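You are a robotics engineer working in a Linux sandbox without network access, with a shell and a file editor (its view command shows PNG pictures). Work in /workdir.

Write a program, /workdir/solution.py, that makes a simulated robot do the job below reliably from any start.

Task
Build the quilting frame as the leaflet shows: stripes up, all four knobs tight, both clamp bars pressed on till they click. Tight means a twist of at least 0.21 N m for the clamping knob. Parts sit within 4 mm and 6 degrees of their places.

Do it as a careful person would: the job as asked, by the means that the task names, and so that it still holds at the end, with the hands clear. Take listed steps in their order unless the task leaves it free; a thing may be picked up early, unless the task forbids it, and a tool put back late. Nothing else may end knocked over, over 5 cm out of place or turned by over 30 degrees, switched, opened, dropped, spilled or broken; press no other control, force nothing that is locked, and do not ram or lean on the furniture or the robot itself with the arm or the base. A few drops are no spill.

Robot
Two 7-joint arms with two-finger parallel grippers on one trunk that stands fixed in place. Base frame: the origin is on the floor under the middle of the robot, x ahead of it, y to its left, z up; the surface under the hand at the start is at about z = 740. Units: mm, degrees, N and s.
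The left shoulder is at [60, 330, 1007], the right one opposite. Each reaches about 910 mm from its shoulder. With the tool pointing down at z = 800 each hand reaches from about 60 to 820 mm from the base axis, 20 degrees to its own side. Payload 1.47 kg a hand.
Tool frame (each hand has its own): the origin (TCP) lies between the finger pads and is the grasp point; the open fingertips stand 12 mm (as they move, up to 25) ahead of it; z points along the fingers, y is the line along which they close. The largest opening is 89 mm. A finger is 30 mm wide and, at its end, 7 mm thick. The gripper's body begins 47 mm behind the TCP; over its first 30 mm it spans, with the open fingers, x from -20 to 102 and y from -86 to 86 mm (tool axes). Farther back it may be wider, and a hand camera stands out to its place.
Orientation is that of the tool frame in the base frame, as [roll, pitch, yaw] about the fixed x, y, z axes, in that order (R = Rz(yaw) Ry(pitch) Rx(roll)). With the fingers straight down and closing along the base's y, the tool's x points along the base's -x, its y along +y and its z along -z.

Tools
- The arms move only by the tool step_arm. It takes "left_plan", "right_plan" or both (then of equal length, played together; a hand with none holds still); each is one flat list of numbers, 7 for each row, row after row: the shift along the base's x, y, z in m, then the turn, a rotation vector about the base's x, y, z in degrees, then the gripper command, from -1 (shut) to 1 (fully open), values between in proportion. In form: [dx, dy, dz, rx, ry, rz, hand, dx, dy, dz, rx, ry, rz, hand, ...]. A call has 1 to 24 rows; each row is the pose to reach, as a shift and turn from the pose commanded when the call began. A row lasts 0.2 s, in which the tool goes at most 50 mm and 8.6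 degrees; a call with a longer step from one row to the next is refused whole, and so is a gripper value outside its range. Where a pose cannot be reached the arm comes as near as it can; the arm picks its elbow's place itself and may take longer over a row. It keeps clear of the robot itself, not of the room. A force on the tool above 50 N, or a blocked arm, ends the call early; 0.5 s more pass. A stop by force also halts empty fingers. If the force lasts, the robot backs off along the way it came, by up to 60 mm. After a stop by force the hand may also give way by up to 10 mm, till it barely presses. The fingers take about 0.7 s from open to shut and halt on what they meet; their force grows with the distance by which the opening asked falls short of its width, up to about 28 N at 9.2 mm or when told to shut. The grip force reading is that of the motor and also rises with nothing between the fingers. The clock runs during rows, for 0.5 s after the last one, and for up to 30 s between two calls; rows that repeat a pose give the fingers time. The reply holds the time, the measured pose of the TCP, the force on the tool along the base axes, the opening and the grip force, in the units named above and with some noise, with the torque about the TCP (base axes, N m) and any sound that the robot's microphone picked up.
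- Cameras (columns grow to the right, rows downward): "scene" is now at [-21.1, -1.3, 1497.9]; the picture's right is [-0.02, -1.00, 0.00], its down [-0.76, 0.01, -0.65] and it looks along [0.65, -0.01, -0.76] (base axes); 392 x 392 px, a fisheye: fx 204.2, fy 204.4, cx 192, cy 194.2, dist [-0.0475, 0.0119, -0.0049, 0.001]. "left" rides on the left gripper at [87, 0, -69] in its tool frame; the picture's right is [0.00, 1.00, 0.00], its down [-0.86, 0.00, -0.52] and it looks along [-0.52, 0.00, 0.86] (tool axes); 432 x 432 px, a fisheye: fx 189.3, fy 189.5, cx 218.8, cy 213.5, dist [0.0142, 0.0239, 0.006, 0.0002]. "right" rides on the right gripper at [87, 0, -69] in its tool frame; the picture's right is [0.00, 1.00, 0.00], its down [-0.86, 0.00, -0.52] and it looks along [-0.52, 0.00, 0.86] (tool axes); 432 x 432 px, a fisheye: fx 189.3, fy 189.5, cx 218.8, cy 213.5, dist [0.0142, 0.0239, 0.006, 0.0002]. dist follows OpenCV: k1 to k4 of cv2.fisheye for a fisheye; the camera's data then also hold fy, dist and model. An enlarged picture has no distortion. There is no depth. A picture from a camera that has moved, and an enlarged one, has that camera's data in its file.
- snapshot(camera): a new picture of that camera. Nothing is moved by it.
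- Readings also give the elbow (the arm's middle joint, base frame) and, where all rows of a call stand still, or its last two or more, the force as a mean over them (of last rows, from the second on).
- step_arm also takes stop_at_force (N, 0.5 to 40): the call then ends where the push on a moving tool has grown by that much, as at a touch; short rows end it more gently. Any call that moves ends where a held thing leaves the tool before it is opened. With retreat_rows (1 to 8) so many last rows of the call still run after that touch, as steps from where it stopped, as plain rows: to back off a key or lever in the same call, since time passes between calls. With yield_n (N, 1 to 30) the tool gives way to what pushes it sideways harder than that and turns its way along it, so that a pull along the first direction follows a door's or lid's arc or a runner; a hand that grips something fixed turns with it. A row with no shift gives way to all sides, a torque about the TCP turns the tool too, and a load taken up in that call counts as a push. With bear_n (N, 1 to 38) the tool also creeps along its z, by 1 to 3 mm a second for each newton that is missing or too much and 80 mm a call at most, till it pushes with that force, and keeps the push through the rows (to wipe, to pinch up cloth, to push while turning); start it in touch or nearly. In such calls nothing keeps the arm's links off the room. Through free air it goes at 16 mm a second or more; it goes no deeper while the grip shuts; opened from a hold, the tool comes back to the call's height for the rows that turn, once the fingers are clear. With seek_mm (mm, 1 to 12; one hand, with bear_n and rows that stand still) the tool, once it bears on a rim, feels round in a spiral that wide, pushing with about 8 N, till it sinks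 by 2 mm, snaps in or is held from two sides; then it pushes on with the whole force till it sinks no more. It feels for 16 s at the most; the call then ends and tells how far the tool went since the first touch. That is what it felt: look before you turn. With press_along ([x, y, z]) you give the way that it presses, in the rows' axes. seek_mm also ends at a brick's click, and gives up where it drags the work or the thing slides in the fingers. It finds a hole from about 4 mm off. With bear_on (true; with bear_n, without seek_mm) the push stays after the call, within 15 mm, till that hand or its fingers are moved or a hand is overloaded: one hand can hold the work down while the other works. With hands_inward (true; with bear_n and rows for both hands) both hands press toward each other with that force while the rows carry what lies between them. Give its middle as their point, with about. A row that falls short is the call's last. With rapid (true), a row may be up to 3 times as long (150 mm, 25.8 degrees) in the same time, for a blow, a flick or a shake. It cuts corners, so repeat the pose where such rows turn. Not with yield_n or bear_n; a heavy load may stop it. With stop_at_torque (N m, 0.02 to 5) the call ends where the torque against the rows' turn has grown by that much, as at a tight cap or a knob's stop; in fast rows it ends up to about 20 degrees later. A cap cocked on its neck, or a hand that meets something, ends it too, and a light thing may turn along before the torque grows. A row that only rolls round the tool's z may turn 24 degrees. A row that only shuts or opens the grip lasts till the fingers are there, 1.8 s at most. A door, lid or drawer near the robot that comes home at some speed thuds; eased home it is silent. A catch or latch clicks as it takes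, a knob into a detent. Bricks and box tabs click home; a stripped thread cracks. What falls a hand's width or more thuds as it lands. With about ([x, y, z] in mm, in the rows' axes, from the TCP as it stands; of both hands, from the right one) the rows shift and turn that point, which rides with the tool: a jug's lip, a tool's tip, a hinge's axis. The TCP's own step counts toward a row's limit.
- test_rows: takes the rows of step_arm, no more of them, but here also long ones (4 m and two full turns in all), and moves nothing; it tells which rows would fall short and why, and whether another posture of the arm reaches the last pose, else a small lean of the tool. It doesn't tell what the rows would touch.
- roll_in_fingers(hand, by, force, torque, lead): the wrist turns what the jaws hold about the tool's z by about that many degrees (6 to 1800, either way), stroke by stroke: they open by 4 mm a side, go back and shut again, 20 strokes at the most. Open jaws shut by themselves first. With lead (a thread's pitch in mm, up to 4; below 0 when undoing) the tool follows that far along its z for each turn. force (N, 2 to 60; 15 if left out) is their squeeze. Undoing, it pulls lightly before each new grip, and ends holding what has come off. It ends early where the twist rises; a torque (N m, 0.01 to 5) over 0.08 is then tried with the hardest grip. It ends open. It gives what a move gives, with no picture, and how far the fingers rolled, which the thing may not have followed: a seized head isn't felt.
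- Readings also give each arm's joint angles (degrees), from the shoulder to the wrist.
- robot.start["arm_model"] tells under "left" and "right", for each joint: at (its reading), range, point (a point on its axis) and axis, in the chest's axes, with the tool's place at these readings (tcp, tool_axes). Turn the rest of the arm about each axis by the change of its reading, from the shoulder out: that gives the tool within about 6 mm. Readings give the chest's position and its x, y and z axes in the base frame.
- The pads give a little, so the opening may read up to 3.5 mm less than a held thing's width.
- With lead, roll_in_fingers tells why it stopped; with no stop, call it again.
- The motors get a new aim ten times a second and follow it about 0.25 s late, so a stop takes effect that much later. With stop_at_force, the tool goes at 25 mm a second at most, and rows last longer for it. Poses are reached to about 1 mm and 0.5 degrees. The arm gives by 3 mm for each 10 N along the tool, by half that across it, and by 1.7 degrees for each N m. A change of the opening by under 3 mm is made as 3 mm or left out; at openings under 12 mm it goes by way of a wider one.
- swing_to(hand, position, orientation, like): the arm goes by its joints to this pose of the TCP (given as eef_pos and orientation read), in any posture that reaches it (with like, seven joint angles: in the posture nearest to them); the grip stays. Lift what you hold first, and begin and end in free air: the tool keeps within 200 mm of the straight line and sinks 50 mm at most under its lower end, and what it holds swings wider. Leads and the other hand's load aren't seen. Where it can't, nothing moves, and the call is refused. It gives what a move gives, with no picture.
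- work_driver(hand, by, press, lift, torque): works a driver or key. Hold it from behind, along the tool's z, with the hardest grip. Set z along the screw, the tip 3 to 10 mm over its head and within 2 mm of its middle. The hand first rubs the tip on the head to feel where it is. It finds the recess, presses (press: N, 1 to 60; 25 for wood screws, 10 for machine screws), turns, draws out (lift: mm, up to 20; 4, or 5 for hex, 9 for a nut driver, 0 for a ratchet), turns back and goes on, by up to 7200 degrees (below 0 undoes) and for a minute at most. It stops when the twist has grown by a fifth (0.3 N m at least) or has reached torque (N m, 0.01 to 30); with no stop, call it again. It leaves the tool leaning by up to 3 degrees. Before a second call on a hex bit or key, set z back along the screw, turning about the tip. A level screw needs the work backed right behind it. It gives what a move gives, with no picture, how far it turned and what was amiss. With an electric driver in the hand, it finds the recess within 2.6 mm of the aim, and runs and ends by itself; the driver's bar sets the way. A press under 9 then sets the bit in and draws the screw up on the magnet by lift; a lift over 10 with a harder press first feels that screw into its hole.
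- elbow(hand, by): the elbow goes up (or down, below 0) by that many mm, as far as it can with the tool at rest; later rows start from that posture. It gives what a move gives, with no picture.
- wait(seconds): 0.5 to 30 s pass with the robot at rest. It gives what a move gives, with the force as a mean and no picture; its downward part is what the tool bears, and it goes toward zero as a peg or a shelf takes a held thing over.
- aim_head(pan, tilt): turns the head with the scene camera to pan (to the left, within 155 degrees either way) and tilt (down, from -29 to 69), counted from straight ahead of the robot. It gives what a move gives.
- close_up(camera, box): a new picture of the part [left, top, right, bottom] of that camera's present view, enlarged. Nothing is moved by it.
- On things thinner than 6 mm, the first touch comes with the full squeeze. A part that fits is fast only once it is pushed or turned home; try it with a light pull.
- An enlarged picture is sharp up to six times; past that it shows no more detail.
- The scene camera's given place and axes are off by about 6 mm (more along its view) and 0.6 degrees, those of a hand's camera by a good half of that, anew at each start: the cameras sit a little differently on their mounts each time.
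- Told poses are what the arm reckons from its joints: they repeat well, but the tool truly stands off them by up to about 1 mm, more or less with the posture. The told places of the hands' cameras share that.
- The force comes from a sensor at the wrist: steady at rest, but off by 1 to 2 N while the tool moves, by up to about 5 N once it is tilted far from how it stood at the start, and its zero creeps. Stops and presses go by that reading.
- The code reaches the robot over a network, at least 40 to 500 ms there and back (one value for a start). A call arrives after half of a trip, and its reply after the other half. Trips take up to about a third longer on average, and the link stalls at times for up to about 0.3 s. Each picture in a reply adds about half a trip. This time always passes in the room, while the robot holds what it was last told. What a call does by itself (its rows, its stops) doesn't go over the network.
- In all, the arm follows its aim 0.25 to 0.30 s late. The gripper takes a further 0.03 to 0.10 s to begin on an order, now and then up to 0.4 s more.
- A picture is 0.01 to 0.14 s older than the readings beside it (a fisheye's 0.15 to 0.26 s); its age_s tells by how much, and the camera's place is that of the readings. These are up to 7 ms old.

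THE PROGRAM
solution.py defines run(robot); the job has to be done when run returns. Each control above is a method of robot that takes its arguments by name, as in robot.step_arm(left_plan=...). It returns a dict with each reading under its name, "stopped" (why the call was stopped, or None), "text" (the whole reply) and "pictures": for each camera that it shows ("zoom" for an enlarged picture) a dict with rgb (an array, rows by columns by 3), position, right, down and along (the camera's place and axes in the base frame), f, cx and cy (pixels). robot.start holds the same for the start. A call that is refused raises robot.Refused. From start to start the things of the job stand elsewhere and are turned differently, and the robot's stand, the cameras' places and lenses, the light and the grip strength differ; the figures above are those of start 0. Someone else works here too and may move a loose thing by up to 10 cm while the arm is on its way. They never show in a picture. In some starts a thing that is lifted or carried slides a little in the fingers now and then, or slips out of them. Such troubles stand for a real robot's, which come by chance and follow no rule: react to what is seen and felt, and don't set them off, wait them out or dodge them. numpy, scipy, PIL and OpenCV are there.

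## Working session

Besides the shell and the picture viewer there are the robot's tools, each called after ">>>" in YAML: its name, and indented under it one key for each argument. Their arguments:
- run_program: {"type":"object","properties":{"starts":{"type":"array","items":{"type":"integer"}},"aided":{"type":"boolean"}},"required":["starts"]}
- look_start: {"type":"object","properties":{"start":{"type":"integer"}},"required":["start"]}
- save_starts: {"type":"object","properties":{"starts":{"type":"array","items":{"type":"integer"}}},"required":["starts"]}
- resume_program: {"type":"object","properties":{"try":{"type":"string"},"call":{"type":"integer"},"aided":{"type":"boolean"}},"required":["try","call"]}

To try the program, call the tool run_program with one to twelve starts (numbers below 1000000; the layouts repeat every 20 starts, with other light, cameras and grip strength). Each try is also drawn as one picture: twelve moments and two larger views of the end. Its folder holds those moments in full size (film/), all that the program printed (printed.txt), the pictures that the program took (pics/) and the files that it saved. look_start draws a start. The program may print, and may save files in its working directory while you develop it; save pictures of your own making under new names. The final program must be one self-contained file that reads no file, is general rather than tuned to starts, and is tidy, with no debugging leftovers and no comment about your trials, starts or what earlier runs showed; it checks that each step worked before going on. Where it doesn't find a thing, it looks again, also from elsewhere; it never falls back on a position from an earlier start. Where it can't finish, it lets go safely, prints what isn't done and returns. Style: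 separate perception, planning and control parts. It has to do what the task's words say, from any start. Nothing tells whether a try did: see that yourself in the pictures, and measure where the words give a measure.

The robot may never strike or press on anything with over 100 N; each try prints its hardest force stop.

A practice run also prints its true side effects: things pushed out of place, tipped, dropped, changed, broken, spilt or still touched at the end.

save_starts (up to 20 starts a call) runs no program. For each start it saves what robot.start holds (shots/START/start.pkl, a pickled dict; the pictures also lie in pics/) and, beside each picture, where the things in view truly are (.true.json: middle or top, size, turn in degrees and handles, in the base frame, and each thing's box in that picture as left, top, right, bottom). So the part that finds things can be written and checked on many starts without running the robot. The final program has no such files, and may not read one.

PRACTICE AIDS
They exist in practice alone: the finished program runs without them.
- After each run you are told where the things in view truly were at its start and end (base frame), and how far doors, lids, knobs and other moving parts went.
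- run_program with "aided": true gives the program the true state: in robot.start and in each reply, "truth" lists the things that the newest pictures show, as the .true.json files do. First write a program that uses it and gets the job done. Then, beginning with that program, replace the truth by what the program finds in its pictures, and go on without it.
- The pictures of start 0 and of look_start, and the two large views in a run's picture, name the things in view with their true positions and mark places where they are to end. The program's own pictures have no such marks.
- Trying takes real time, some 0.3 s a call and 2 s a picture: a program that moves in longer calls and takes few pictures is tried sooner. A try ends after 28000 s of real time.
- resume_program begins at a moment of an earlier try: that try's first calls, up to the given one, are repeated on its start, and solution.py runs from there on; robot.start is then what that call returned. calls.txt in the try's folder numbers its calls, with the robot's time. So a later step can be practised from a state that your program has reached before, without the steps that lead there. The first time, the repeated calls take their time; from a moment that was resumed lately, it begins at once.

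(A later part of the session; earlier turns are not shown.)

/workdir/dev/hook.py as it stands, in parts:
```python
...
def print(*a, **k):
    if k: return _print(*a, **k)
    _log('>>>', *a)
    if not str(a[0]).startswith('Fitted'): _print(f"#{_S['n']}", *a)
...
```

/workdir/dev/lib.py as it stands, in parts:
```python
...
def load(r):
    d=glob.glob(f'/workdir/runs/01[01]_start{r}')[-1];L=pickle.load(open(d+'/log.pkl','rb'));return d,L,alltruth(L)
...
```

```bash
cd /workdir && sed -n 400,745p src/d_control.py
```

```text
            if self.try_travel(camera_at(place, sign * yaw, -sign * roll * X), WIDE_OPEN):
                wide += [arm.snapshot()] if aside > 100 and not roll else []
                close += arm.close_ups(base.shape.points, 10, widest=400) if aside < 200 else []
        result = calibrate(close, base)
        if result is None:
            raise Setback("the views of the base don't agree")
        arm.correction, base.pose = result
        return [arm.overhead(picture) for picture in wide]

    def search_around(self, middle, kind, floors):
        """Candidates for a thing, from a wide view above a place."""
        poses = {side: camera_at([*middle[:2], 1060], outward_yaw(side, middle) + RANDOM.uniform(-130, 130))
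                 for side in SIDES}
        self.use(min(SIDES, key=lambda side: min(strain(side, poses[side]), 40) - SIDES[side] * middle[1] / 500))
        if not self.try_travel(poses[self.arm.side]):
            return []
        known = self.scene.things() if kind in PARTS else self.scene.props
        view = self.arm.overhead(self.arm.snapshot())
        return [thing for thing in search([view], kind, table_spots(middle, (220, 220)), floors, kind.lays, known)[:3]
                if thing.score > 0.4]

    def find_missing(self, kind):
        """Looks for a part around the place where it was last, and then all over the table."""
        scene = self.scene
        places = [scene.base.position + [x, y, 0] for y in (0, 200, -200, 380, -380) for x in (-130, 30)]
        last = self.last_seen.get(kind, scene.base.position)
        for middle in [last] + sorted(places, key=lambda place: length(place - last)):
            above_frame = length(middle[:2] - scene.base.position[:2]) < 300
            floors = [MAT_TOP - 2] + [MAT_TOP + 22, MAT_TOP + 100][:above_frame * (1 + (kind is not LEG))]
            for part in self.search_around(middle, kind, floors):
                scene.loose.append(part)
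                try:
                    self.examine(part)
                    self.last_seen[kind] = part.position
                    return
                except Setback:
                    scene.loose = [other for other in scene.loose if other is not part]
        raise Setback(f"a {kind.name} is nowhere in view")

    def examine(self, part):
        """Measures a loose part and its neighbours in close views from two places; gives the views."""
        arm, scene = self.arm, self.scene
        options = grasps(arm.side, part)
        yaw = coordinates(options[0].tool)[6] if options else outward_yaw(arm.side, part.position)
        pairs = look_pairs(scene, arm.side, part, yaw)
        for pair in pairs[min(self.tries(part) // 3, len(pairs) // 2):][:4]:
            views = []
            for tool in sorted(pair, key=lambda tool: length((tool - arm.pose)[:3, 3])):
                if self.try_travel(tool, LOOKING_OPENING):
                    views.append(arm.close_ups(part.shape.points, 24))
            if len(views) == 2:
                break
        else:
            raise Unreachable(f"the hand can't get above a {part.kind.name}")
        views, others = views[0] + views[1], solids_of(scene.things(part))
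        found = pin_down(views, part, 8, others)
        if found.score < SURE:
            self.lose(part)
        part.pose = fit_resting(views, found, others)
        return views

    def lose(self, part):
        self.scene.loose.remove(part)
        self.last_seen[part.kind] = part.position
        raise Setback(f"a {part.kind.name} is not where it was")

    def watch_load(self):
        """Measures how the part sits in the fingers."""
        arm = self.arm
        views = arm.close_ups(carry(arm.pose, arm.load.shape.points), with_load=False)
        pose, score = fit_held(views, arm.pose, arm.load, solids_of(self.scene.things()))
        if score < 0.5:
            raise Setback(f"the {arm.load.kind.name} can't be made out in the fingers")
        arm.load.pose = pose

    def locate_frame(self, views, others=()):
        """Follows the frame in close views; tells whether they show it."""
        scene = self.scene
        for mm in (4, 10):
            pose, score = fit_frame(views, scene.frame(), scene.base.pose, mm, others)
            if score > 0.55:
                scene.base.pose = pose
                return True
        return False

    def find_frame(self):
        """Looks for the frame, as far as it is built, in a wide view."""
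        base = self.scene.base
        for found in self.search_around(base.position, Kind("frame", self.scene.frame(), 1, 360), [MAT_TOP])[:1]:
            yaw = wrap(2 * heading((inverse(base.pose) @ found.pose)[:3, 0])) / 2
            base.pose = placed(base.pose @ turn(Z, yaw), [*found.position[:2], base.position[2]])

    # ---- handling ----

    def choose_grasp(self, part, slot):
        """The best grasp from which the arm can bring the part to its slot or to a free spot, or None."""
        room = Room(self.scene, part)
        plans = (plan for count in (4, 16) for plan in plan_moves(self.scene, self.arm.side, part, slot, count)[:count])
        return next((grasp for grasp, release in plans if self.way([grasp.tool, release.tool], room, 30)), None)

    def drag(self, part):
        """Slides a part that the fingers can't get around toward free room, with their closed tips on top of it."""
        arm, room, slide = self.arm, Room(self.scene, part), shift(*way_out(self.scene, part))
        points = part.shape.points
        top = points[length((points - part.position)[:, :2]) < 16, 2].max() + fingertip(0)
        tools = [tool_pose([*part.position[:2], top], yaw) for yaw in range(0, 360, 30)]
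        for tool in sorted(tools, key=partial(wrist_cost, arm.side)):
            if all(room.open_to(pose, hand_cloud(0, 0)) for pose in (tool, slide @ tool)):
                if self.try_travel(raised(tool, 12), 0) and arm.feel(raised(tool, -8), 2.5):
                    arm.follow(straight(arm.aim, slide @ arm.aim, 4), bear_n=4)
                    arm.move(raised(arm.pose, 30))
                    part.pose = slide @ part.pose
                    return
        raise Unreachable(f"the {arm.side} hand can't get at a {part.kind.name}")

    def take(self, part, grasp, views):
        """Picks a part up."""
        arm, scene = self.arm, self.scene
        hold = inverse(grasp.tool) @ part.pose
        points = carry(hold, part.kind.shape.points)
        clearing = fingertip(grasp.width) - points[abs(points[:, 0]) < 30, 2].min() + 12
        self.travel(backed(grasp.tool, clearing), grasp.opening)

        last_views, others = arm.close_ups(part.shape.points), solids_of(scene.things(part))
        check = refine(last_views, part.kind.shape, part.pose, spreads(1, 1), others)
        if support(last_views, part.kind.shape, check, others)[0] < 0.55:
            self.lose(part)
        before, part.pose = part.pose, fit_resting(views + last_views, part, others)
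        tool = shift(*carry(part.pose @ inverse(before), grasp.tool[:3, 3]) - grasp.tool[:3, 3]) @ grasp.tool
        if arm.feel(tool, 4):
            if length((arm.pose - tool)[:3, 3]) > 3:
                raise Setback(f"the fingers touched something on the way to a {part.kind.name}")
            arm.move(backed(arm.pose, 1.5))
        arm.grip(0)
        if not 0.5 * grasp.width < arm.opening < grasp.width + 5:
            arm.grip(grasp.opening)
            raise Setback(f"the fingers did not close on the {part.kind.name}")
        scene.loose.remove(part)
        self.clicks.clear()
        arm.load = Thing(part.kind, squared(inverse(arm.pose) @ part.pose, part.kind))
        arm.move(raised(arm.pose, 30), 10)
        self.watch_load()

    def choose_release(self, slot):
        arm, scene = self.arm, self.scene
        room, spots = Room(scene), free_spots(scene, Thing(arm.load.kind, arm.pose @ arm.load.pose))
        options = releases(scene, room, arm.side, arm.load, round(arm.opening), slot, spots)
        for release in itertools.islice(options, 24):
            if self.way([release.tool], room, 30):
                return release
        raise Unreachable(f"there is no place for the {arm.load.kind.name}")

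    def deliver(self, slot):
        """Lets the held part go in its slot, else on a free spot; gives the part, and the slot if it is there."""
        for aim in AIMS:
            release = self.choose_release(slot)
            if release.slot is None:
                return self.set_down(release), None
            if self.insert(release, aim):
                return self.put(release), slot
        return self.set_down(self.choose_release(None)), None

    def put(self, release):
        part = self.arm.let_go(release.opening)
        self.scene.loose.append(part)
        return part

    def set_down(self, release):
        arm = self.arm
        self.travel(raised(release.tool, 16))
        self.watch_load()
        arm.feel(raised(release.tool, -2), 2.5)
        part = self.put(release)
        arm.move(backed(arm.pose, 35), 12)
        return part

    def sight_seat(self, slot, tool):
        """The slot's seat, measured from beside the tool pose above it."""
        arm, scene = self.arm, self.scene
        room, above = Room(scene), raised(tool, slot.entry + 22)
        places = [raised(above @ shift(0, aside, 0), up) for aside in (-50, 50) for up in (0, 40, 80)]
        places = sorted((pose for pose in places if room.clear(pose, arm.body, 8)),
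                        key=lambda pose: pose[2, 3] / 10 + posture(arm.side, pose)[0] / 50)
        if not any(self.try_travel(pose) for pose in places):
            raise Unreachable(f"the place of the {slot.kind.name} can't be looked at")
        views = arm.close_ups(carry(scene.seat(slot), slot.kind.shape.points), 30)
        if not self.locate_frame(views):
            raise Setback("the frame is not where it was")
        guide, seat = slot.guide.at(inverse(slot.seat)), scene.seat(slot)
        others = [planes @ inverse(scene.base.pose) for planes in scene.frame().solids]
        seat = refine(views, guide, seat, np.array([0.5, 0.5, 0.3, 0, 0, 0.2]), others)
        if support(views, guide, seat, others)[0] < 0.3:
            raise Setback(f"the place of the {slot.kind.name} does not look right")
        return seat

    def insert(self, release, aim):
        """Lowers the held part into its slot; tells whether it went in."""
        arm, slot, scene = self.arm, release.slot, self.scene
        spin, planned = inverse(scene.seat(slot)) @ release.tool @ arm.load.pose, arm.load.pose
        slot.fast = False
        seat = self.sight_seat(slot, release.tool)
        if slot.perch:
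            self.gauge(slot, release.tool)
        self.watch_load()
        if displacement(slot.kind.shape, planned, arm.load.pose) > 5:
            return False
        tool = seat @ spin @ inverse(arm.load.pose) @ shift(*aim, 0)
        self.travel(raised(tool, slot.entry + 6))
        return self.start_thread(slot, tool) if slot.kind is KNOB else self.slide_in(slot, tool)

    def slide_in(self, slot, tool):
        """Lowers the held part from just above its guide; its height then tells whether it has entered."""
        arm, scene = self.arm, self.scene
        depth_to_enter = max(slot.entry - 5, slot.stop)
        goes_deeper = depth_to_enter > slot.stop + 3
        arm.feel(raised(tool, depth_to_enter if goes_deeper else slot.stop - 3), 4)
        self.watch_load()
        rise = scene.rise(slot, arm.pose @ arm.load.pose)
        if rise > (slot.entry + depth_to_enter) / 2 + 0.4:
            arm.move(raised(arm.pose, 16), 8)
            return False
        if goes_deeper:
            arm.feel(raised(arm.pose, -1 - rise), 6)
        return True

    def start_thread(self, slot, tool):
        """Sets the held knob on its stud and gives it a first turn; one that has caught resists a slight turn back."""
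        arm, axis = self.arm, self.arm.load.pose @ DOWN
        arm.feel(raised(tool, slot.stop - 3), 4)
        touch, slack = arm.aim, arm.twist
        for _ in range(10):
            arm.roll(-1.5, about=axis)
            if slack - arm.twist > CAUGHT:
                arm.move(touch)
                arm.roll(arm.room_to_roll(1), 8, axis, stop_at_torque=0.2)
                return True
        arm.move(raised(arm.pose, 16), 8)
        return False

    def gauge(self, slot, tool):
        """Touches the held part down on the rail beside its guide, which tells how deep it sits in the fingers."""
        arm, scene = self.arm, self.scene
        beside = shift(*scene.base.pose[:3, :3] @ slot.perch) @ tool
        self.travel(raised(beside, 14))
        if not any(arm.feel(raised(beside, -beyond), 4) for beyond in (6, 14)):
            raise Setback(f"the {slot.kind.name} did not meet the rail")
        part = arm.pose @ arm.load.pose
        arm.load.pose = inverse(arm.pose) @ raised(part, slot.perch[2] - scene.rise(slot, part))
        arm.move(raised(arm.pose, 24), 12)

    def secure(self, part, slot):
        """Brings a part that has entered its slot home."""
        if slot.fast and self.scene.rise(slot, part.pose) < SEATED:
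            return
        if part.kind is KNOB:
            self.screw_down(part, slot)
        elif part.kind is BAR:
            self.press_down(part, slot, 36, (0, -50, 50))
        elif self.scene.rise(slot, part.pose) > SEATED:
            self.press_down(part, slot, 12, (0,))
        slot.fast = part.kind in (KNOB, BAR)
        self.clicks.clear()

    def screw_down(self, knob, slot):
        """Turns a knob on its stud, stroke by stroke, till it is tight."""
        arm, seat = self.arm, self.scene.seat(slot)
        place = np.r_[knob.position[:2], seat[2, 3] + fingertip(30) - 2.5]
        if length(arm.pose[:3, 3] - place) > 20:
            self.travel(tool_pose(place + 40 * Z, outward_yaw(arm.side, place)), 44)
        for _ in range(12):
            arm.move(tool_pose(place, coordinates(arm.aim)[6]), 10)
            arm.roll(-arm.room_to_roll(-1), 23)
            slack = arm.twist
            arm.grip(0)
            if not 26 < arm.opening < 34:
                arm.grip(44)
                raise Setback("the fingers did not close on the knob")
            firm = 0
            if arm.roll(arm.room_to_roll(1), stop_at_torque=0.15):
                for _ in range(min(20, int(arm.room_to_roll(1) / 4))):
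                    arm.roll(4)
                    firm = firm + 1 if arm.twist - slack > TIGHT else 0
                    if firm == 2:
                        break
            arm.grip(44)
            if firm == 2:
                knob.pose = placed(knob.pose, [*place[:2], seat[2, 3]])
                return
        raise Setback("the knob does not get tight")

    def press_down(self, part, slot, force, offsets):
        """Presses on a part with the closed fingertips, at one place after another till it clicks."""
        arm, seat = self.arm, self.scene.seat(slot)
        top, rise = part.kind.shape.points[:, 2].max() + fingertip(0), self.scene.rise(slot, part.pose)
        yaw = min((heading(seat[:3, 0]) + half for half in (0, 180)),
                  key=lambda yaw: abs(wrap(yaw - coordinates(arm.pose)[6])))
        for offset in offsets:
            tool = tool_pose(carry(seat, [offset, 0, top]), yaw)
            above = raised(tool, rise + 12)
            arm.move(raised(arm.pose, max((above - arm.pose)[2, 3], 0)))
            self.travel(above, 0)
            if not arm.feel(raised(tool, -6), 4):
                raise Setback(f"the fingertips did not meet the {part.kind.name}")
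            arm.follow([arm.aim] * 12, bear_n=force)
            arm.aim = arm.pose
            arm.move(above)
            if self.clicks:
                break
        if part.kind is BAR and not self.clicks:
            raise Setback("the clamp bar does not click")
        part.pose = raised(part.pose, -rise)

    def confirm(self, part, slot):
        """Looks whether a part sits in its slot, from above it and if need be from beside it."""
        arm, scene, views = self.arm, self.scene, []
        arm.move(raised(arm.pose, max(part.shape.points[:, 2].max() + 55 - arm.pose[2, 3], 0)))
        if arm.asked == 0:
            arm.grip(LOOKING_OPENING)
        above = arm.aim
        for aside in (0, 60, -60):
            if aside == 0 or self.try_travel(raised(above, 25) @ shift(0, aside, 0)):
                views += arm.close_ups(part.shape.points, 20)
                if self.locate_frame(views, slot.kind.shape.at(scene.seat(slot)).solids) and self.sits(views, slot):
                    scene.loose.remove(part)
                    slot.filled = True
                    return
        raise Setback(f"the {part.kind.name} does not sit in its place")

    def sits(self, views, slot):
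        """Whether the views show a part seated in the slot."""
        scene = self.scene
        rest = BASE.shape + union(other.shape for other in scene.slots if other.filled and other is not slot)
        spread, others = np.array([0.6, 0.6, 3, 1, 1, 0.5]), rest.at(scene.base.pose).solids
        pose, score = best_fit(views, slot.kind.shape, [scene.seat(slot)] * 2, spread, others)
        return score > 0.55 and scene.rise(slot, pose) < SEATED


def run(robot):
    job = Job(robot)
    try:
        job.build()
    finally:
        job.finish()
    undone = Counter(slot.kind.name for slot in job.scene.slots if not slot.filled)
    print("Not done: " + ", ".join(f"{count} x {name}" for name, count in undone.items()) if undone
          else "The quilting frame is built.")
```

```bash
cd /workdir && python3 - <<'E'
import glob,os,json,numpy as np
run='035_start301'
calls={int(l.split()[0]):l.split() for l in open(f'runs/{run}/calls.txt')}
fs=sorted(glob.glob(f'runs/{run}/pics/*.json'),key=lambda f:int(os.path.basename(f).split('_')[0]))
n=0
for f in fs:
    k=int(os.path.basename(f).split('_')[0]); j=json.load(open(f))
    if 75<k<200: print(os.path.basename(f), np.round(j['position']).astype(int), round(j['f']), end=' | ')
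print(); print(json.load(open(fs[100])))
E
ls dev; sed -n 1,140p src/a_geometry.py | head -5; cat dev/hook.py | head -80
```

```text
078_zoom.json [606  93 928] 390 | 079_zoom.json [606  93 928] 340 | 084_zoom.json [602  41 901] 340 | 089_zoom.json [602  42 990] 795 | 096_zoom.json [ 561 -328 1011] 778 | 100_zoom.json [ 568 -228 1012] 779 | 105_zoom.json [ 561 -276  964] 794 | 110_zoom.json [ 562 -275  914] 324 | 114_zoom.json [ 588 -237  927] 375 | 115_zoom.json [ 588 -237  927] 322 | 120_zoom.json [ 590 -188  899] 320 | 124_zoom.json [ 590 -187  986] 767 | 132_zoom.json [ 497  153 1016] 777 | 135_zoom.json [ 493   53 1016] 784 | 140_zoom.json [495 108 963] 804 | 145_zoom.json [495 107 914] 342 | 149_zoom.json [460 100 927] 382 | 150_zoom.json [459  99 927] 341 | 155_zoom.json [459  49 900] 338 | 159_zoom.json [459  50 986] 769 | 166_zoom.json [ 487 -323 1015] 776 | 169_zoom.json [ 488 -224 1015] 780 | 174_zoom.json [ 486 -274  964] 794 | 179_zoom.json [ 487 -274  915] 327 | 183_zoom.json [ 446 -230  928] 385 | 184_zoom.json [ 446 -230  928] 325 | 188_zoom.json [ 446 -181  904] 327 | 194_zoom.json [ 444 -230  927] 377 | 195_zoom.json [ 444 -230  927] 325 | 199_zoom.json [ 447 -180  900] 327 | 
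{'position': [504.2, 112.5, 971.3], 'right': [-0.0225, -0.9998, 0.0021], 'down': [-0.857, 0.0204, 0.515], 'along': [-0.5149, 0.0098, -0.8573], 'f': 290.6, 'cx': 325.5, 'cy': 308.3, 'age_s': 0.217}
cal.pkl
cal.py
col.py
e1.py
e10.py
e11.py
e2.py
e3.py
e4.py
e5.py
e6.py
e7.py
e8.py
e9.py
ed.py
env.py
exp201.py
exp_drag.py
exp_reach.py
g0.py
geo.py
held59.py
held6.py
hook.py
knobs.py
kz.py
lib.py
mock.py
mont.py
only_legs.py
replay.py
s13.py
s13b.py
seat13.py
seek_test.py
sheet.py
t1.py
t_cal.py
t_dim.py
t_dim2.py
t_dim3.py
t_hand.py
t_ik.py
t_peg.py
t_pin.py
t_plan.py
t_search.py
t_survey.py
t_wall.py
util.py
x0.py
"""Builds the quilting frame: four legs, two short rails, two long rails, four knobs, two clamp bars.

Lengths are in mm and angles in degrees. A pose is a 4 x 4 matrix, in the robot's base frame unless
its name says otherwise. The file has four parts: models, perception, planning and control.
"""


# ---- practice only ----
import pickle, time, traceback
np.set_printoptions(precision=1, suppress=True, linewidth=200)
_T = open('trace.txt', 'w', buffering=1); _REC = []; _S = {'t': 0, 'truth': [], 'n': 0}
_NAMES = {'frame base': BASE, 'frame leg': LEG, 'short rail': SHORT_RAIL, 'striped long rail': LONG_RAIL, 'clamping knob': KNOB, 'clamp bar': BAR}
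def _log(*a): print(f"#{_S['n']} t{_S['t']:.0f}", *a, file=_T)
def _vs(kind, pose):
    c = carry(pose, kind.shape.points); c = (c.min(0) + c.max(0)) / 2
    T = [t for t in _S['truth'] if _NAMES.get(t['name']) is kind]
    s = f"{kind.name} at {c} tilt {tilt(pose):.1f}"
    if not T: return s
    t = min(T, key=lambda t: length(c - t['centre']))
    return s + f" err {c - t['centre']} truetilt {t['tilt']}"
class _Proxy:
    def __init__(s, r): s.r = r; s.start = r.start; s.Refused = r.Refused; s.keep('start', {}, r.start)
    def keep(s, name, kw, rep):
        d = dict(rep); d['pictures'] = {k: {a: b for a, b in v.items() if a != 'rgb'} for k, v in (rep.get('pictures') or {}).items()}
        _REC.append((name, kw, d)); _S['t'] = rep.get('time_s', _S['t'])
        if rep.get('truth'): _S['truth'] = rep['truth']
    def __getattr__(s, name):
        def f(**kw):
            _S['n'] += 1
            try: rep = getattr(s.r, name)(**kw)
            except s.r.Refused as e: _REC.append((name, kw, str(e))); _log('REFUSED', name, e); raise
            s.keep(name, kw, rep)
            extra = [l for l in rep['text'].split('\n') if l and not l.startswith(('time_s', 'left_', 'right_', 'chest', 'head', 'every row', 'hardest press', 'stops so far', 'truth', 'picture', 'left joints', 'right joints'))]
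            if name == 'step_arm' and (extra or len(kw) > 1):
                d = 'left' if 'left_plan' in kw else 'right'
                _log('   ', {k: v for k, v in kw.items() if 'plan' not in k}, rep[d + '_eef_pos'], 'F', rep[d + '_ft_force'], 'T', rep[d + '_wrist_torque'], 'op', rep[d + '_opening'], ' | '.join(extra)[:150].replace('the force on the tool changed by as much as was asked', 'FORCE').replace("; the commanded pose now lies on the row's line, as far along as the tool got", ''))
            if name == 'test_rows' and extra: _log('    test:', ' | '.join(extra)[:220])
            return rep
        return f
def _wrap(owner, name, show):
    g = globals(); old = getattr(owner, name) if owner else g[name]
    def new(*a, **k):
        t0 = time.process_time(); r = old(*a, **k)
        try: _log(name, show(r, *a, **k), f'({time.process_time() - t0:.0f}s)' if time.process_time() - t0 > 3 and not owner else '')
        except Exception as e: _log(name, 'hook error', repr(e))
        return r
    setattr(owner, name, new) if owner else g.__setitem__(name, new)
_wrap(None, 'search', lambda r, v, kind, *a: f"{kind.name} " + ' '.join(f'{t.score:.2f}@{t.position}' for t in r[:kind.count + 1]))
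_wrap(None, 'calibrate', lambda r, *a: r and step_of(r[0]))
_wrap(None, 'next_task', lambda r, *a: f"===== {r[0]} {r[1].kind.name} {r[1].position} -> {r[2].seat[:2, 3]}")
_wrap(None, 'pin_down', lambda r, *a: f"{r.score:.2f} " + _vs(r.kind, r.pose))
_wrap(None, 'fit_resting', lambda r, v, t, o: _vs(t.kind, r))
_wrap(None, 'fit_held', lambda r, v, tool, load, o: f"{r[1]:.2f} moved {(r[0] - load.pose)[:3, 3]} {step_of(r[0] @ inverse(load.pose))[3:]} " + _vs(load.kind, tool @ r[0]))
_wrap(None, 'fit_frame', lambda r, v, s, p, *a: f"{r[1]:.2f} moved {step_of(inverse(p) @ r[0])[[0, 1, 5]]} " + _vs(BASE, r[0]))
_wrap(Job, 'sight_seat', lambda r, j, slot, t: r is not None and step_of(inverse(j.scene.seat(slot)) @ r))
_wrap(Job, 'choose_release', lambda r, j, s: f"cost {r.cost:.0f} lean {lean(r.tool):.0f} slot {bool(r.slot)} at {r.tool[:3, 3]} open {r.opening}")
_wrap(Job, 'insert', lambda r, j, rel, aim: f"{r} {aim}")
_wrap(Scene, 'rise', lambda r, *a: f"{r:.1f}")
_wrap(Job, 'sits', lambda r, j, v, slot: f"{r} {slot.kind.name} {slot.seat[:2, 3]} score {_S['fit']:.2f}")
_wrap(Job, 'inspect', lambda r, *a: 'done')
_wrap(Job, 'confirm', lambda r, j, part, slot: '>>> Fitted ' + part.kind.name)
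_wrap(Arm, 'swing', lambda r, a, *x: f"{a.reading('joint angles')} at {a.pose[:3, 3]}")
_feel = Arm.feel
def _f(a, goal, force):
    r = _feel(a, goal, force)
    if traceback.extract_stack(limit=2)[0].name == 'start_thread': _log(f'knobtouch {r} rise {(a.pose - goal)[2, 3] + 4.5:.1f} twist {a.twist:.2f} j7 {a.joints[-1]}')
    return r
Arm.feel = _f
_wrap(Job, 'drag', lambda r, *a: 'done')
_wrap(Job, 'withdraw', lambda r, j, *a: traceback.extract_stack(limit=3)[0].name)
_bf = best_fit
def best_fit(*a, **k):
    r = _bf(*a, **k); _S['fit'] = r[1]; return r
_sup = support
def support(*a, **k):
    r = _sup(*a, **k)
    if traceback.extract_stack(limit=2)[0].name in ('take', 'sight_seat'): _log('support', traceback.extract_stack(limit=2)[0].name, f'{r[0]:.2f}')
    return r
_wrap(Arm, 'grip', lambda r, a, o: f"{o} -> {a.opening} at {a.pose[:3, 3]} lean {lean(a.pose):.0f} j7 {a.joints[-1]}")
_wrap(Arm, 'roll', lambda r, a, ang, *x, **k: f"{ang:.0f} twist {a.twist:.2f} j7 {a.joints[-1]}")
_print = print
def print(*a, **k):
    if k: return _print(*a, **k)
    _log('>>>', *a)
    if not str(a[0]).startswith('Fitted'): _print(f"#{_S['n']}", *a)
```

```bash
cd /workdir && cat src/a_geometry.py
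```

```text
"""Builds the quilting frame: four legs, two short rails, two long rails, four knobs, two clamp bars.

Lengths are in mm and angles in degrees. A pose is a 4 x 4 matrix, in the robot's base frame unless
its name says otherwise. The file has four parts: models, perception, planning and control.
"""
import itertools
from collections import Counter
from dataclasses import dataclass
from functools import lru_cache, partial

import cv2
import numpy as np
from scipy.optimize import least_squares
from scipy.spatial import KDTree
from scipy.spatial.transform import Rotation

# ======================================================================================
# Models: geometry, the parts, the hand
# ======================================================================================

X, Y, Z = np.eye(3)
inverse = np.linalg.inv


def length(v):
    return np.linalg.norm(v, axis=-1)


def unit(v):
    return np.asarray(v, float) / np.maximum(length(v), 1e-12)[..., None]


def wrap(angle):
    return (angle + 180.0) % 360.0 - 180.0


def angle_between(a, b):
    return float(np.degrees(np.arccos(np.clip(unit(a) @ unit(b), -1, 1))))


def heading(v):
    return float(np.degrees(np.arctan2(v[1], v[0])))


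def motion(step):
    """The pose (or poses) for a shift and a rotation vector, six numbers each."""
    step = np.asarray(step, float)
    result = np.zeros(step.shape[:-1] + (4, 4))
    result[..., :3, :3] = Rotation.from_rotvec(step[..., 3:], degrees=True).as_matrix()
    result[..., :3, 3] = step[..., :3]
    result[..., 3, 3] = 1
    return result


def step_of(pose):
    """The shift and the rotation vector of a pose."""
    return np.r_[pose[:3, 3], Rotation.from_matrix(pose[:3, :3]).as_rotvec(degrees=True)]


def shift(x, y, z):
    return motion([x, y, z, 0, 0, 0])


def turn(axis, angle):
    return motion(np.r_[0, 0, 0, unit(axis) * angle])


def placed(pose, position):
    """The same orientation at another position."""
    result = np.array(pose)
    result[..., :3, 3] = position
    return result


def pose_from(position, axes):
    """The pose with these x, y and z axes, made exactly square."""
    pose = shift(*position)
    pose[:3, :3] = Rotation.from_matrix(np.transpose(axes)).as_matrix()
    return pose


def turn_onto(a, b):
    """The smallest rotation that brings direction a onto direction b."""
    axis = np.cross(a, b)
    if length(axis) < 1e-9:
        axis = np.cross(a, X if abs(unit(a)[0]) < 0.9 else Y)
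    return turn(axis, angle_between(a, b))


def carry(pose, points):
    return np.asarray(points, float) @ pose[:3, :3].T + pose[:3, 3]


def tilt(pose):
    return angle_between(pose[:3, 2], Z)


PAINTS = WOOD, BROWN, MAROON, PURPLE, TEAL, STRIPES, GREY, DARK = range(8)


@dataclass
class Shape:
    """A union of convex solids, with samples along its edges and on its faces."""
    edges: np.ndarray   # point, tangent, the normals of the two faces that meet there, and the way to
    #                     the middle of the edge's rounding
    skin: np.ndarray    # point and normal
    paint: np.ndarray   # the paint at each skin sample
    solids: list        # each as planes: outward normal and offset

    def __add__(self, other):
        return Shape(np.concatenate([self.edges, other.edges]), np.concatenate([self.skin, other.skin]),
                     np.concatenate([self.paint, other.paint]), self.solids + other.solids)

    def at(self, pose):
        edges, skin = self.edges @ pose[:3, :3].T, self.skin @ pose[:3, :3].T
        edges[:, 0] += pose[:3, 3]
        skin[:, 0] += pose[:3, 3]
        back = inverse(pose)
        return Shape(edges, skin, self.paint, [planes @ back for planes in self.solids])

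    @property
    def points(self):
        return np.concatenate([self.edges[:, 0], self.skin[:, 0]])


NOTHING = Shape(np.zeros((0, 5, 3)), np.zeros((0, 2, 3)), np.zeros(0, int), [])


def union(shapes):
    return sum(shapes, NOTHING)


def along(a, b, spacing):
    """Evenly spread points between a and b."""
    count = max(1, int(round(length(b - a) / spacing)))
    return a + (b - a) * ((np.arange(count) + 0.5) / count)[:, None]


def samples(points, *vectors):
    return np.stack(np.broadcast_arrays(points, *vectors), 1)


def prism(outline, low, high, paint, spacing=4.0, rounding=0.0):
    """A convex counter-clockwise outline drawn out along z; its short edges are sampled more densely."""
    corners = np.c_[outline, np.zeros(len(outline))]
    sides = np.roll(corners, -1, 0) - corners
    normals = unit(np.cross(sides, Z))
    edges, skin = [], []
    for corner, side, normal, before in zip(corners, sides, normals, np.roll(normals, 1, 0)):
        rim = along(corner, corner + side, np.sqrt(length(side) + 2))
        post = along(corner + low * Z, corner + high * Z, np.sqrt(high - low + 2))
        edges += [samples(rim + low * Z, unit(side), normal, -Z, rounding * (Z - normal)),
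                  samples(rim + high * Z, unit(side), normal, Z, -rounding * (Z + normal)),
                  samples(post, Z, normal, before, -rounding * (normal + before) * (normal @ before < 0.5))]
        wall = along(corner, corner + side, 2 * spacing)[:, None] + along(low * Z, high * Z, 2 * spacing)
        skin.append(samples(wall.reshape(-1, 3), normal))
    planes = np.r_[np.c_[normals, -(normals * corners).sum(1)], [[0, 0, 1, -high], [0, 0, -1, low]]]
    near, size = corners.min(0), np.ptp(corners, axis=0)
    cap = (near + along(0 * X, size * X, 1.5 * spacing)[:, None] + along(0 * Y, size * Y, 1.5 * spacing)).reshape(-1, 3)
    cap = cap[depth(planes[:-2], cap) < -1]
    skin = np.concatenate(skin + [samples(cap + low * Z, -Z), samples(cap + high * Z, Z)])
    return Shape(np.concatenate(edges), skin, np.full(len(skin), paint), [planes])


def depth(planes, points):
    """How far each point is outside a convex solid; negative inside."""
    return (points @ planes[:, :3].T + planes[:, 3]).max(-1)


def rectangle(dx, dy, x=0.0, y=0.0):
    return np.array([[-dx, -dy], [dx, -dy], [dx, dy], [-dx, dy]]) / 2 + [x, y]


def circle(diameter, x=0.0, y=0.0, count=16):
    angles = np.arange(count) * 2 * np.pi / count
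    return np.c_[np.cos(angles), np.sin(angles)] * diameter / 2 / np.cos(np.pi / count) + [x, y]


def marked(shape, outline, height, paint, spacing=3.5):
    """The shape with a hole's mouth or a patch of paint on its face at that height."""
    patch = prism(outline, height, height, paint, spacing)
    normal = np.sign(height) * Z
    rim = patch.edges[(patch.edges[:, 3, 2] > 0.5)]
    rim[:, 2:4] = normal
    inside = patch.skin[patch.skin[:, 1] @ normal > 0.5]
    keep = depth(patch.solids[0], shape.skin[:, 0]) > 1
    return Shape(np.concatenate([shape.edges, rim]), np.concatenate([shape.skin[keep], inside]),
                 np.r_[shape.paint[keep], [paint] * len(inside)], shape.solids)


def rail_shape(size, hole):
    shape = prism(rectangle(size, 26), -6, 6, WOOD, 4, 0.3)
    for x, height in itertools.product((-hole, hole), (-6, 6)):
        shape = marked(shape, circle(9.1, x), height, DARK)
    return shape


def long_rail_shape():
    shape = marked(rail_shape(280, 115), rectangle(170, 25.9), 6, STRIPES, 6)
    return marked(marked(shape, circle(8.6, -50), 6, DARK), circle(8.6, 50), 6, DARK)


def base_shape():
    shape = prism(rectangle(190, 280), -11, 11, BROWN, 10, 0.5)
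    for x, y in itertools.product((-72, 72), (-115, 115)):
        shape = marked(shape, rectangle(20.8, 20.8, x, y), 11, DARK, 2.5)
    return shape


def knob_shape():
    head = prism(circle(29.6, count=28), -3.3, 8.5, PURPLE, 3, 0.9)
    boss = prism(circle(19.5, count=24), -8.5, -3.3, PURPLE, 4, 0.9)
    return marked(marked(head + boss, circle(8.5), 8.15, DARK), circle(8.5), -8.15, DARK)


BAR_BODY = prism(rectangle(164.5, 20), -6, 6, TEAL, 3.5, 1.5)
BAR_PEGS = union(prism(circle(4.5, x, count=10), -14, -6, GREY, 3, 0.5) for x in (-50, 50))


def leg_shape():
    return prism(rectangle(20, 20), -54, 21, WOOD, 4, 0.9) + prism(circle(7.9), 21, 55, GREY, 4, 0.6)


def rest_shape():
    ribs = [prism(rectangle(10, 40, x), 3, 14, WOOD, 5) for x in (-72, 72)]
    return prism(rectangle(160, 40), 0, 3, WOOD, 5) + union(ribs)


def leaflet_shape():
    return prism(rectangle(297, 420, 148.5), -1, 1, GREY, 10).at(turn(Y, -63))


@dataclass(eq=False)
class Kind:
    """What is known of one kind of thing. Its z axis points up when it is in its place."""
    name: str
    shape: Shape
    count: int
    symmetry: int                           # it looks the same after so many degrees about its z
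    lays: tuple = ((0, 0),)                 # roll and pitch of the ways in which it may lie
    grip_axes: tuple = ()                   # the axes along which the fingers can close on it
    holds: tuple = ((0, 0, 0),)             # points to grip it at, best first
    two_sided: bool = False                 # it is the same upside down


def points_along(*distances):
    return ((0, 0, 0),) + tuple((sign * x, 0, 0) for x in distances for sign in (1, -1))


MAT = Kind("mat", prism(rectangle(310, 820), -8, 0, MAROON, 25), 1, 180)
LEAFLET = Kind("leaflet", leaflet_shape(), 1, 360)
REST = Kind("bar rest", rest_shape(), 2, 180)
BASE = Kind("base", base_shape(), 1, 180)
LEG = Kind("leg", leg_shape(), 4, 90, ((0, 0), (0, 90)), (0, 1), ((0, 0, -8), (0, 0, 4)))
SHORT_RAIL = Kind("short rail", rail_shape(190, 72), 2, 180, ((0, 0), (90, 0)), (1, 2),
                  points_along(20, 40, 60, 80), two_sided=True)
LONG_RAIL = Kind("long rail", long_rail_shape(), 2, 180, ((0, 0), (90, 0), (180, 0)), (1, 2),
                 points_along(25, 50, 75, 100, 120))
KNOB = Kind("knob", knob_shape(), 4, 0, ((0, 0), (0, 45), (0, 90), (0, 135), (0, 180)), (), ((0, 0, 2),))
BAR = Kind("clamp bar", BAR_BODY + BAR_PEGS, 2, 180, ((0, 0), (45, 0), (90, 0), (135, 0), (180, 0)), (1, 2),
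           points_along(20, 70))
PARTS = LEG, SHORT_RAIL, LONG_RAIL, KNOB, BAR

TABLE_TOP = 740.0
MAT_TOP = TABLE_TOP + 8
CAMERA = np.array([87.0, 0.0, -69.0])       # the hand camera's place in the tool frame
WIDE_OPEN = 89.0
JOINT_MARGINS = 6, 6, 50, 6, 40, 6, 6       # how far planned moves keep from the ends of the joints


def fingertip(opening):
    """How far the fingertips stand ahead of the tool point."""
    return float(np.interp(opening, [30, 50, 73, 89], [25, 22.7, 18, 12]))


@lru_cache(maxsize=None)
def hand_shape(opening):
    """Fingers, palm, camera and wrist in the tool frame; the first six solids are the fingers."""
    gap, tip = opening / 2, fingertip(opening)
    knuckle = float(np.interp(opening, [0, 30, 55, 89], [55, 65, 75, 86]))
    outlines = [(rectangle(7, 12, gap + 3.5, tip - 6), 15), (rectangle(11.5, 28, gap + 5.75, tip - 26), 15),
                ([[gap + 2, -60], [knuckle, -80], [knuckle, -47], [gap + 18, tip - 36], [gap + 2, tip - 38]], 16)]
    sideways = turn([1, 1, 1], 120)
    finger = union(prism(np.array(outline, float), -half, half, DARK, 2.5).at(sideways) for outline, half in outlines)
    body = [(rectangle(40, 104), -80, -47), (rectangle(74, 104), -155, -62), (rectangle(30, 70, -45), -125, -78),
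            (rectangle(32, 34, 87), -105, -60), (rectangle(70, 44, 62), -140, -85), (circle(110, count=8), -300, -150)]
    return finger + finger.at(turn(Z, 180)) + union(prism(*solid, DARK, 6.5) for solid in body)


class Linkage:
    """An arm's joints, from the robot's own model of them."""

    def __init__(self, model, chest):
        self.zero = np.array(model["at"])
        self.limits = np.array(model["range"]) + np.outer(JOINT_MARGINS, [1, -1])
        self.points, self.axes = carry(chest, model["point"]), np.array(model["axis"]) @ chest[:3, :3].T
        self.tool = chest @ pose_from(model["tcp"], model["tool_axes"])

    def chain(self, angles):
        """The tool pose at these joint angles, and a point on each joint's axis with its direction."""
        def turned(poses, vectors):
            return (poses[:, :3, :3] @ vectors[..., None])[..., 0]

        turns = motion(np.c_[0 * self.axes, self.axes * (angles - self.zero)[:, None]])
        turns = placed(turns, self.points - turned(turns, self.points))
        links = np.array(list(itertools.accumulate(turns, np.matmul)))
        return links[-1] @ self.tool, turned(links, self.points) + links[:, :3, 3], turned(links, self.axes)

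    def track(self, angles, path, leeway):
        """The joint angles after a path, on which they change as little as they can, as the robot's do.

        None if a pose is out of reach, a joint comes to its end, or a leeway of the arm is used up.
        """
        tool, points, axes = self.chain(angles)
        least = np.minimum(leeway(tool, points[3]) - 2, 0)
        low, high = np.minimum(self.limits[:, 0], angles - 1), np.maximum(self.limits[:, 1], angles + 1)
        for goal in path:
            for _ in range(15):
                miss = np.r_[np.degrees((goal - tool)[:3, 3] / 1000), step_of(goal @ inverse(tool))[3:]]
                if length(miss) < 0.15:
                    break
                slopes = np.r_[np.cross(axes, tool[:3, 3] - points).T / 1000, axes.T]
                change = slopes.T @ np.linalg.solve(slopes @ slopes.T + 2e-5 * np.eye(6), miss)
                angles = angles + change / max(abs(change).max() / 6, 1)
                tool, points, axes = self.chain(angles)
            if length(miss) > 0.3 or any(leeway(tool, points[3]) < least) or any((angles < low) | (angles > high)):
                return None
        return angles


@dataclass(eq=False)
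class Thing:
    kind: Kind
    pose: np.ndarray
    score: float = 0.0

    @property
    def shape(self):
        return self.kind.shape.at(self.pose)

    @property
    def position(self):
        return self.pose[:3, 3]
```

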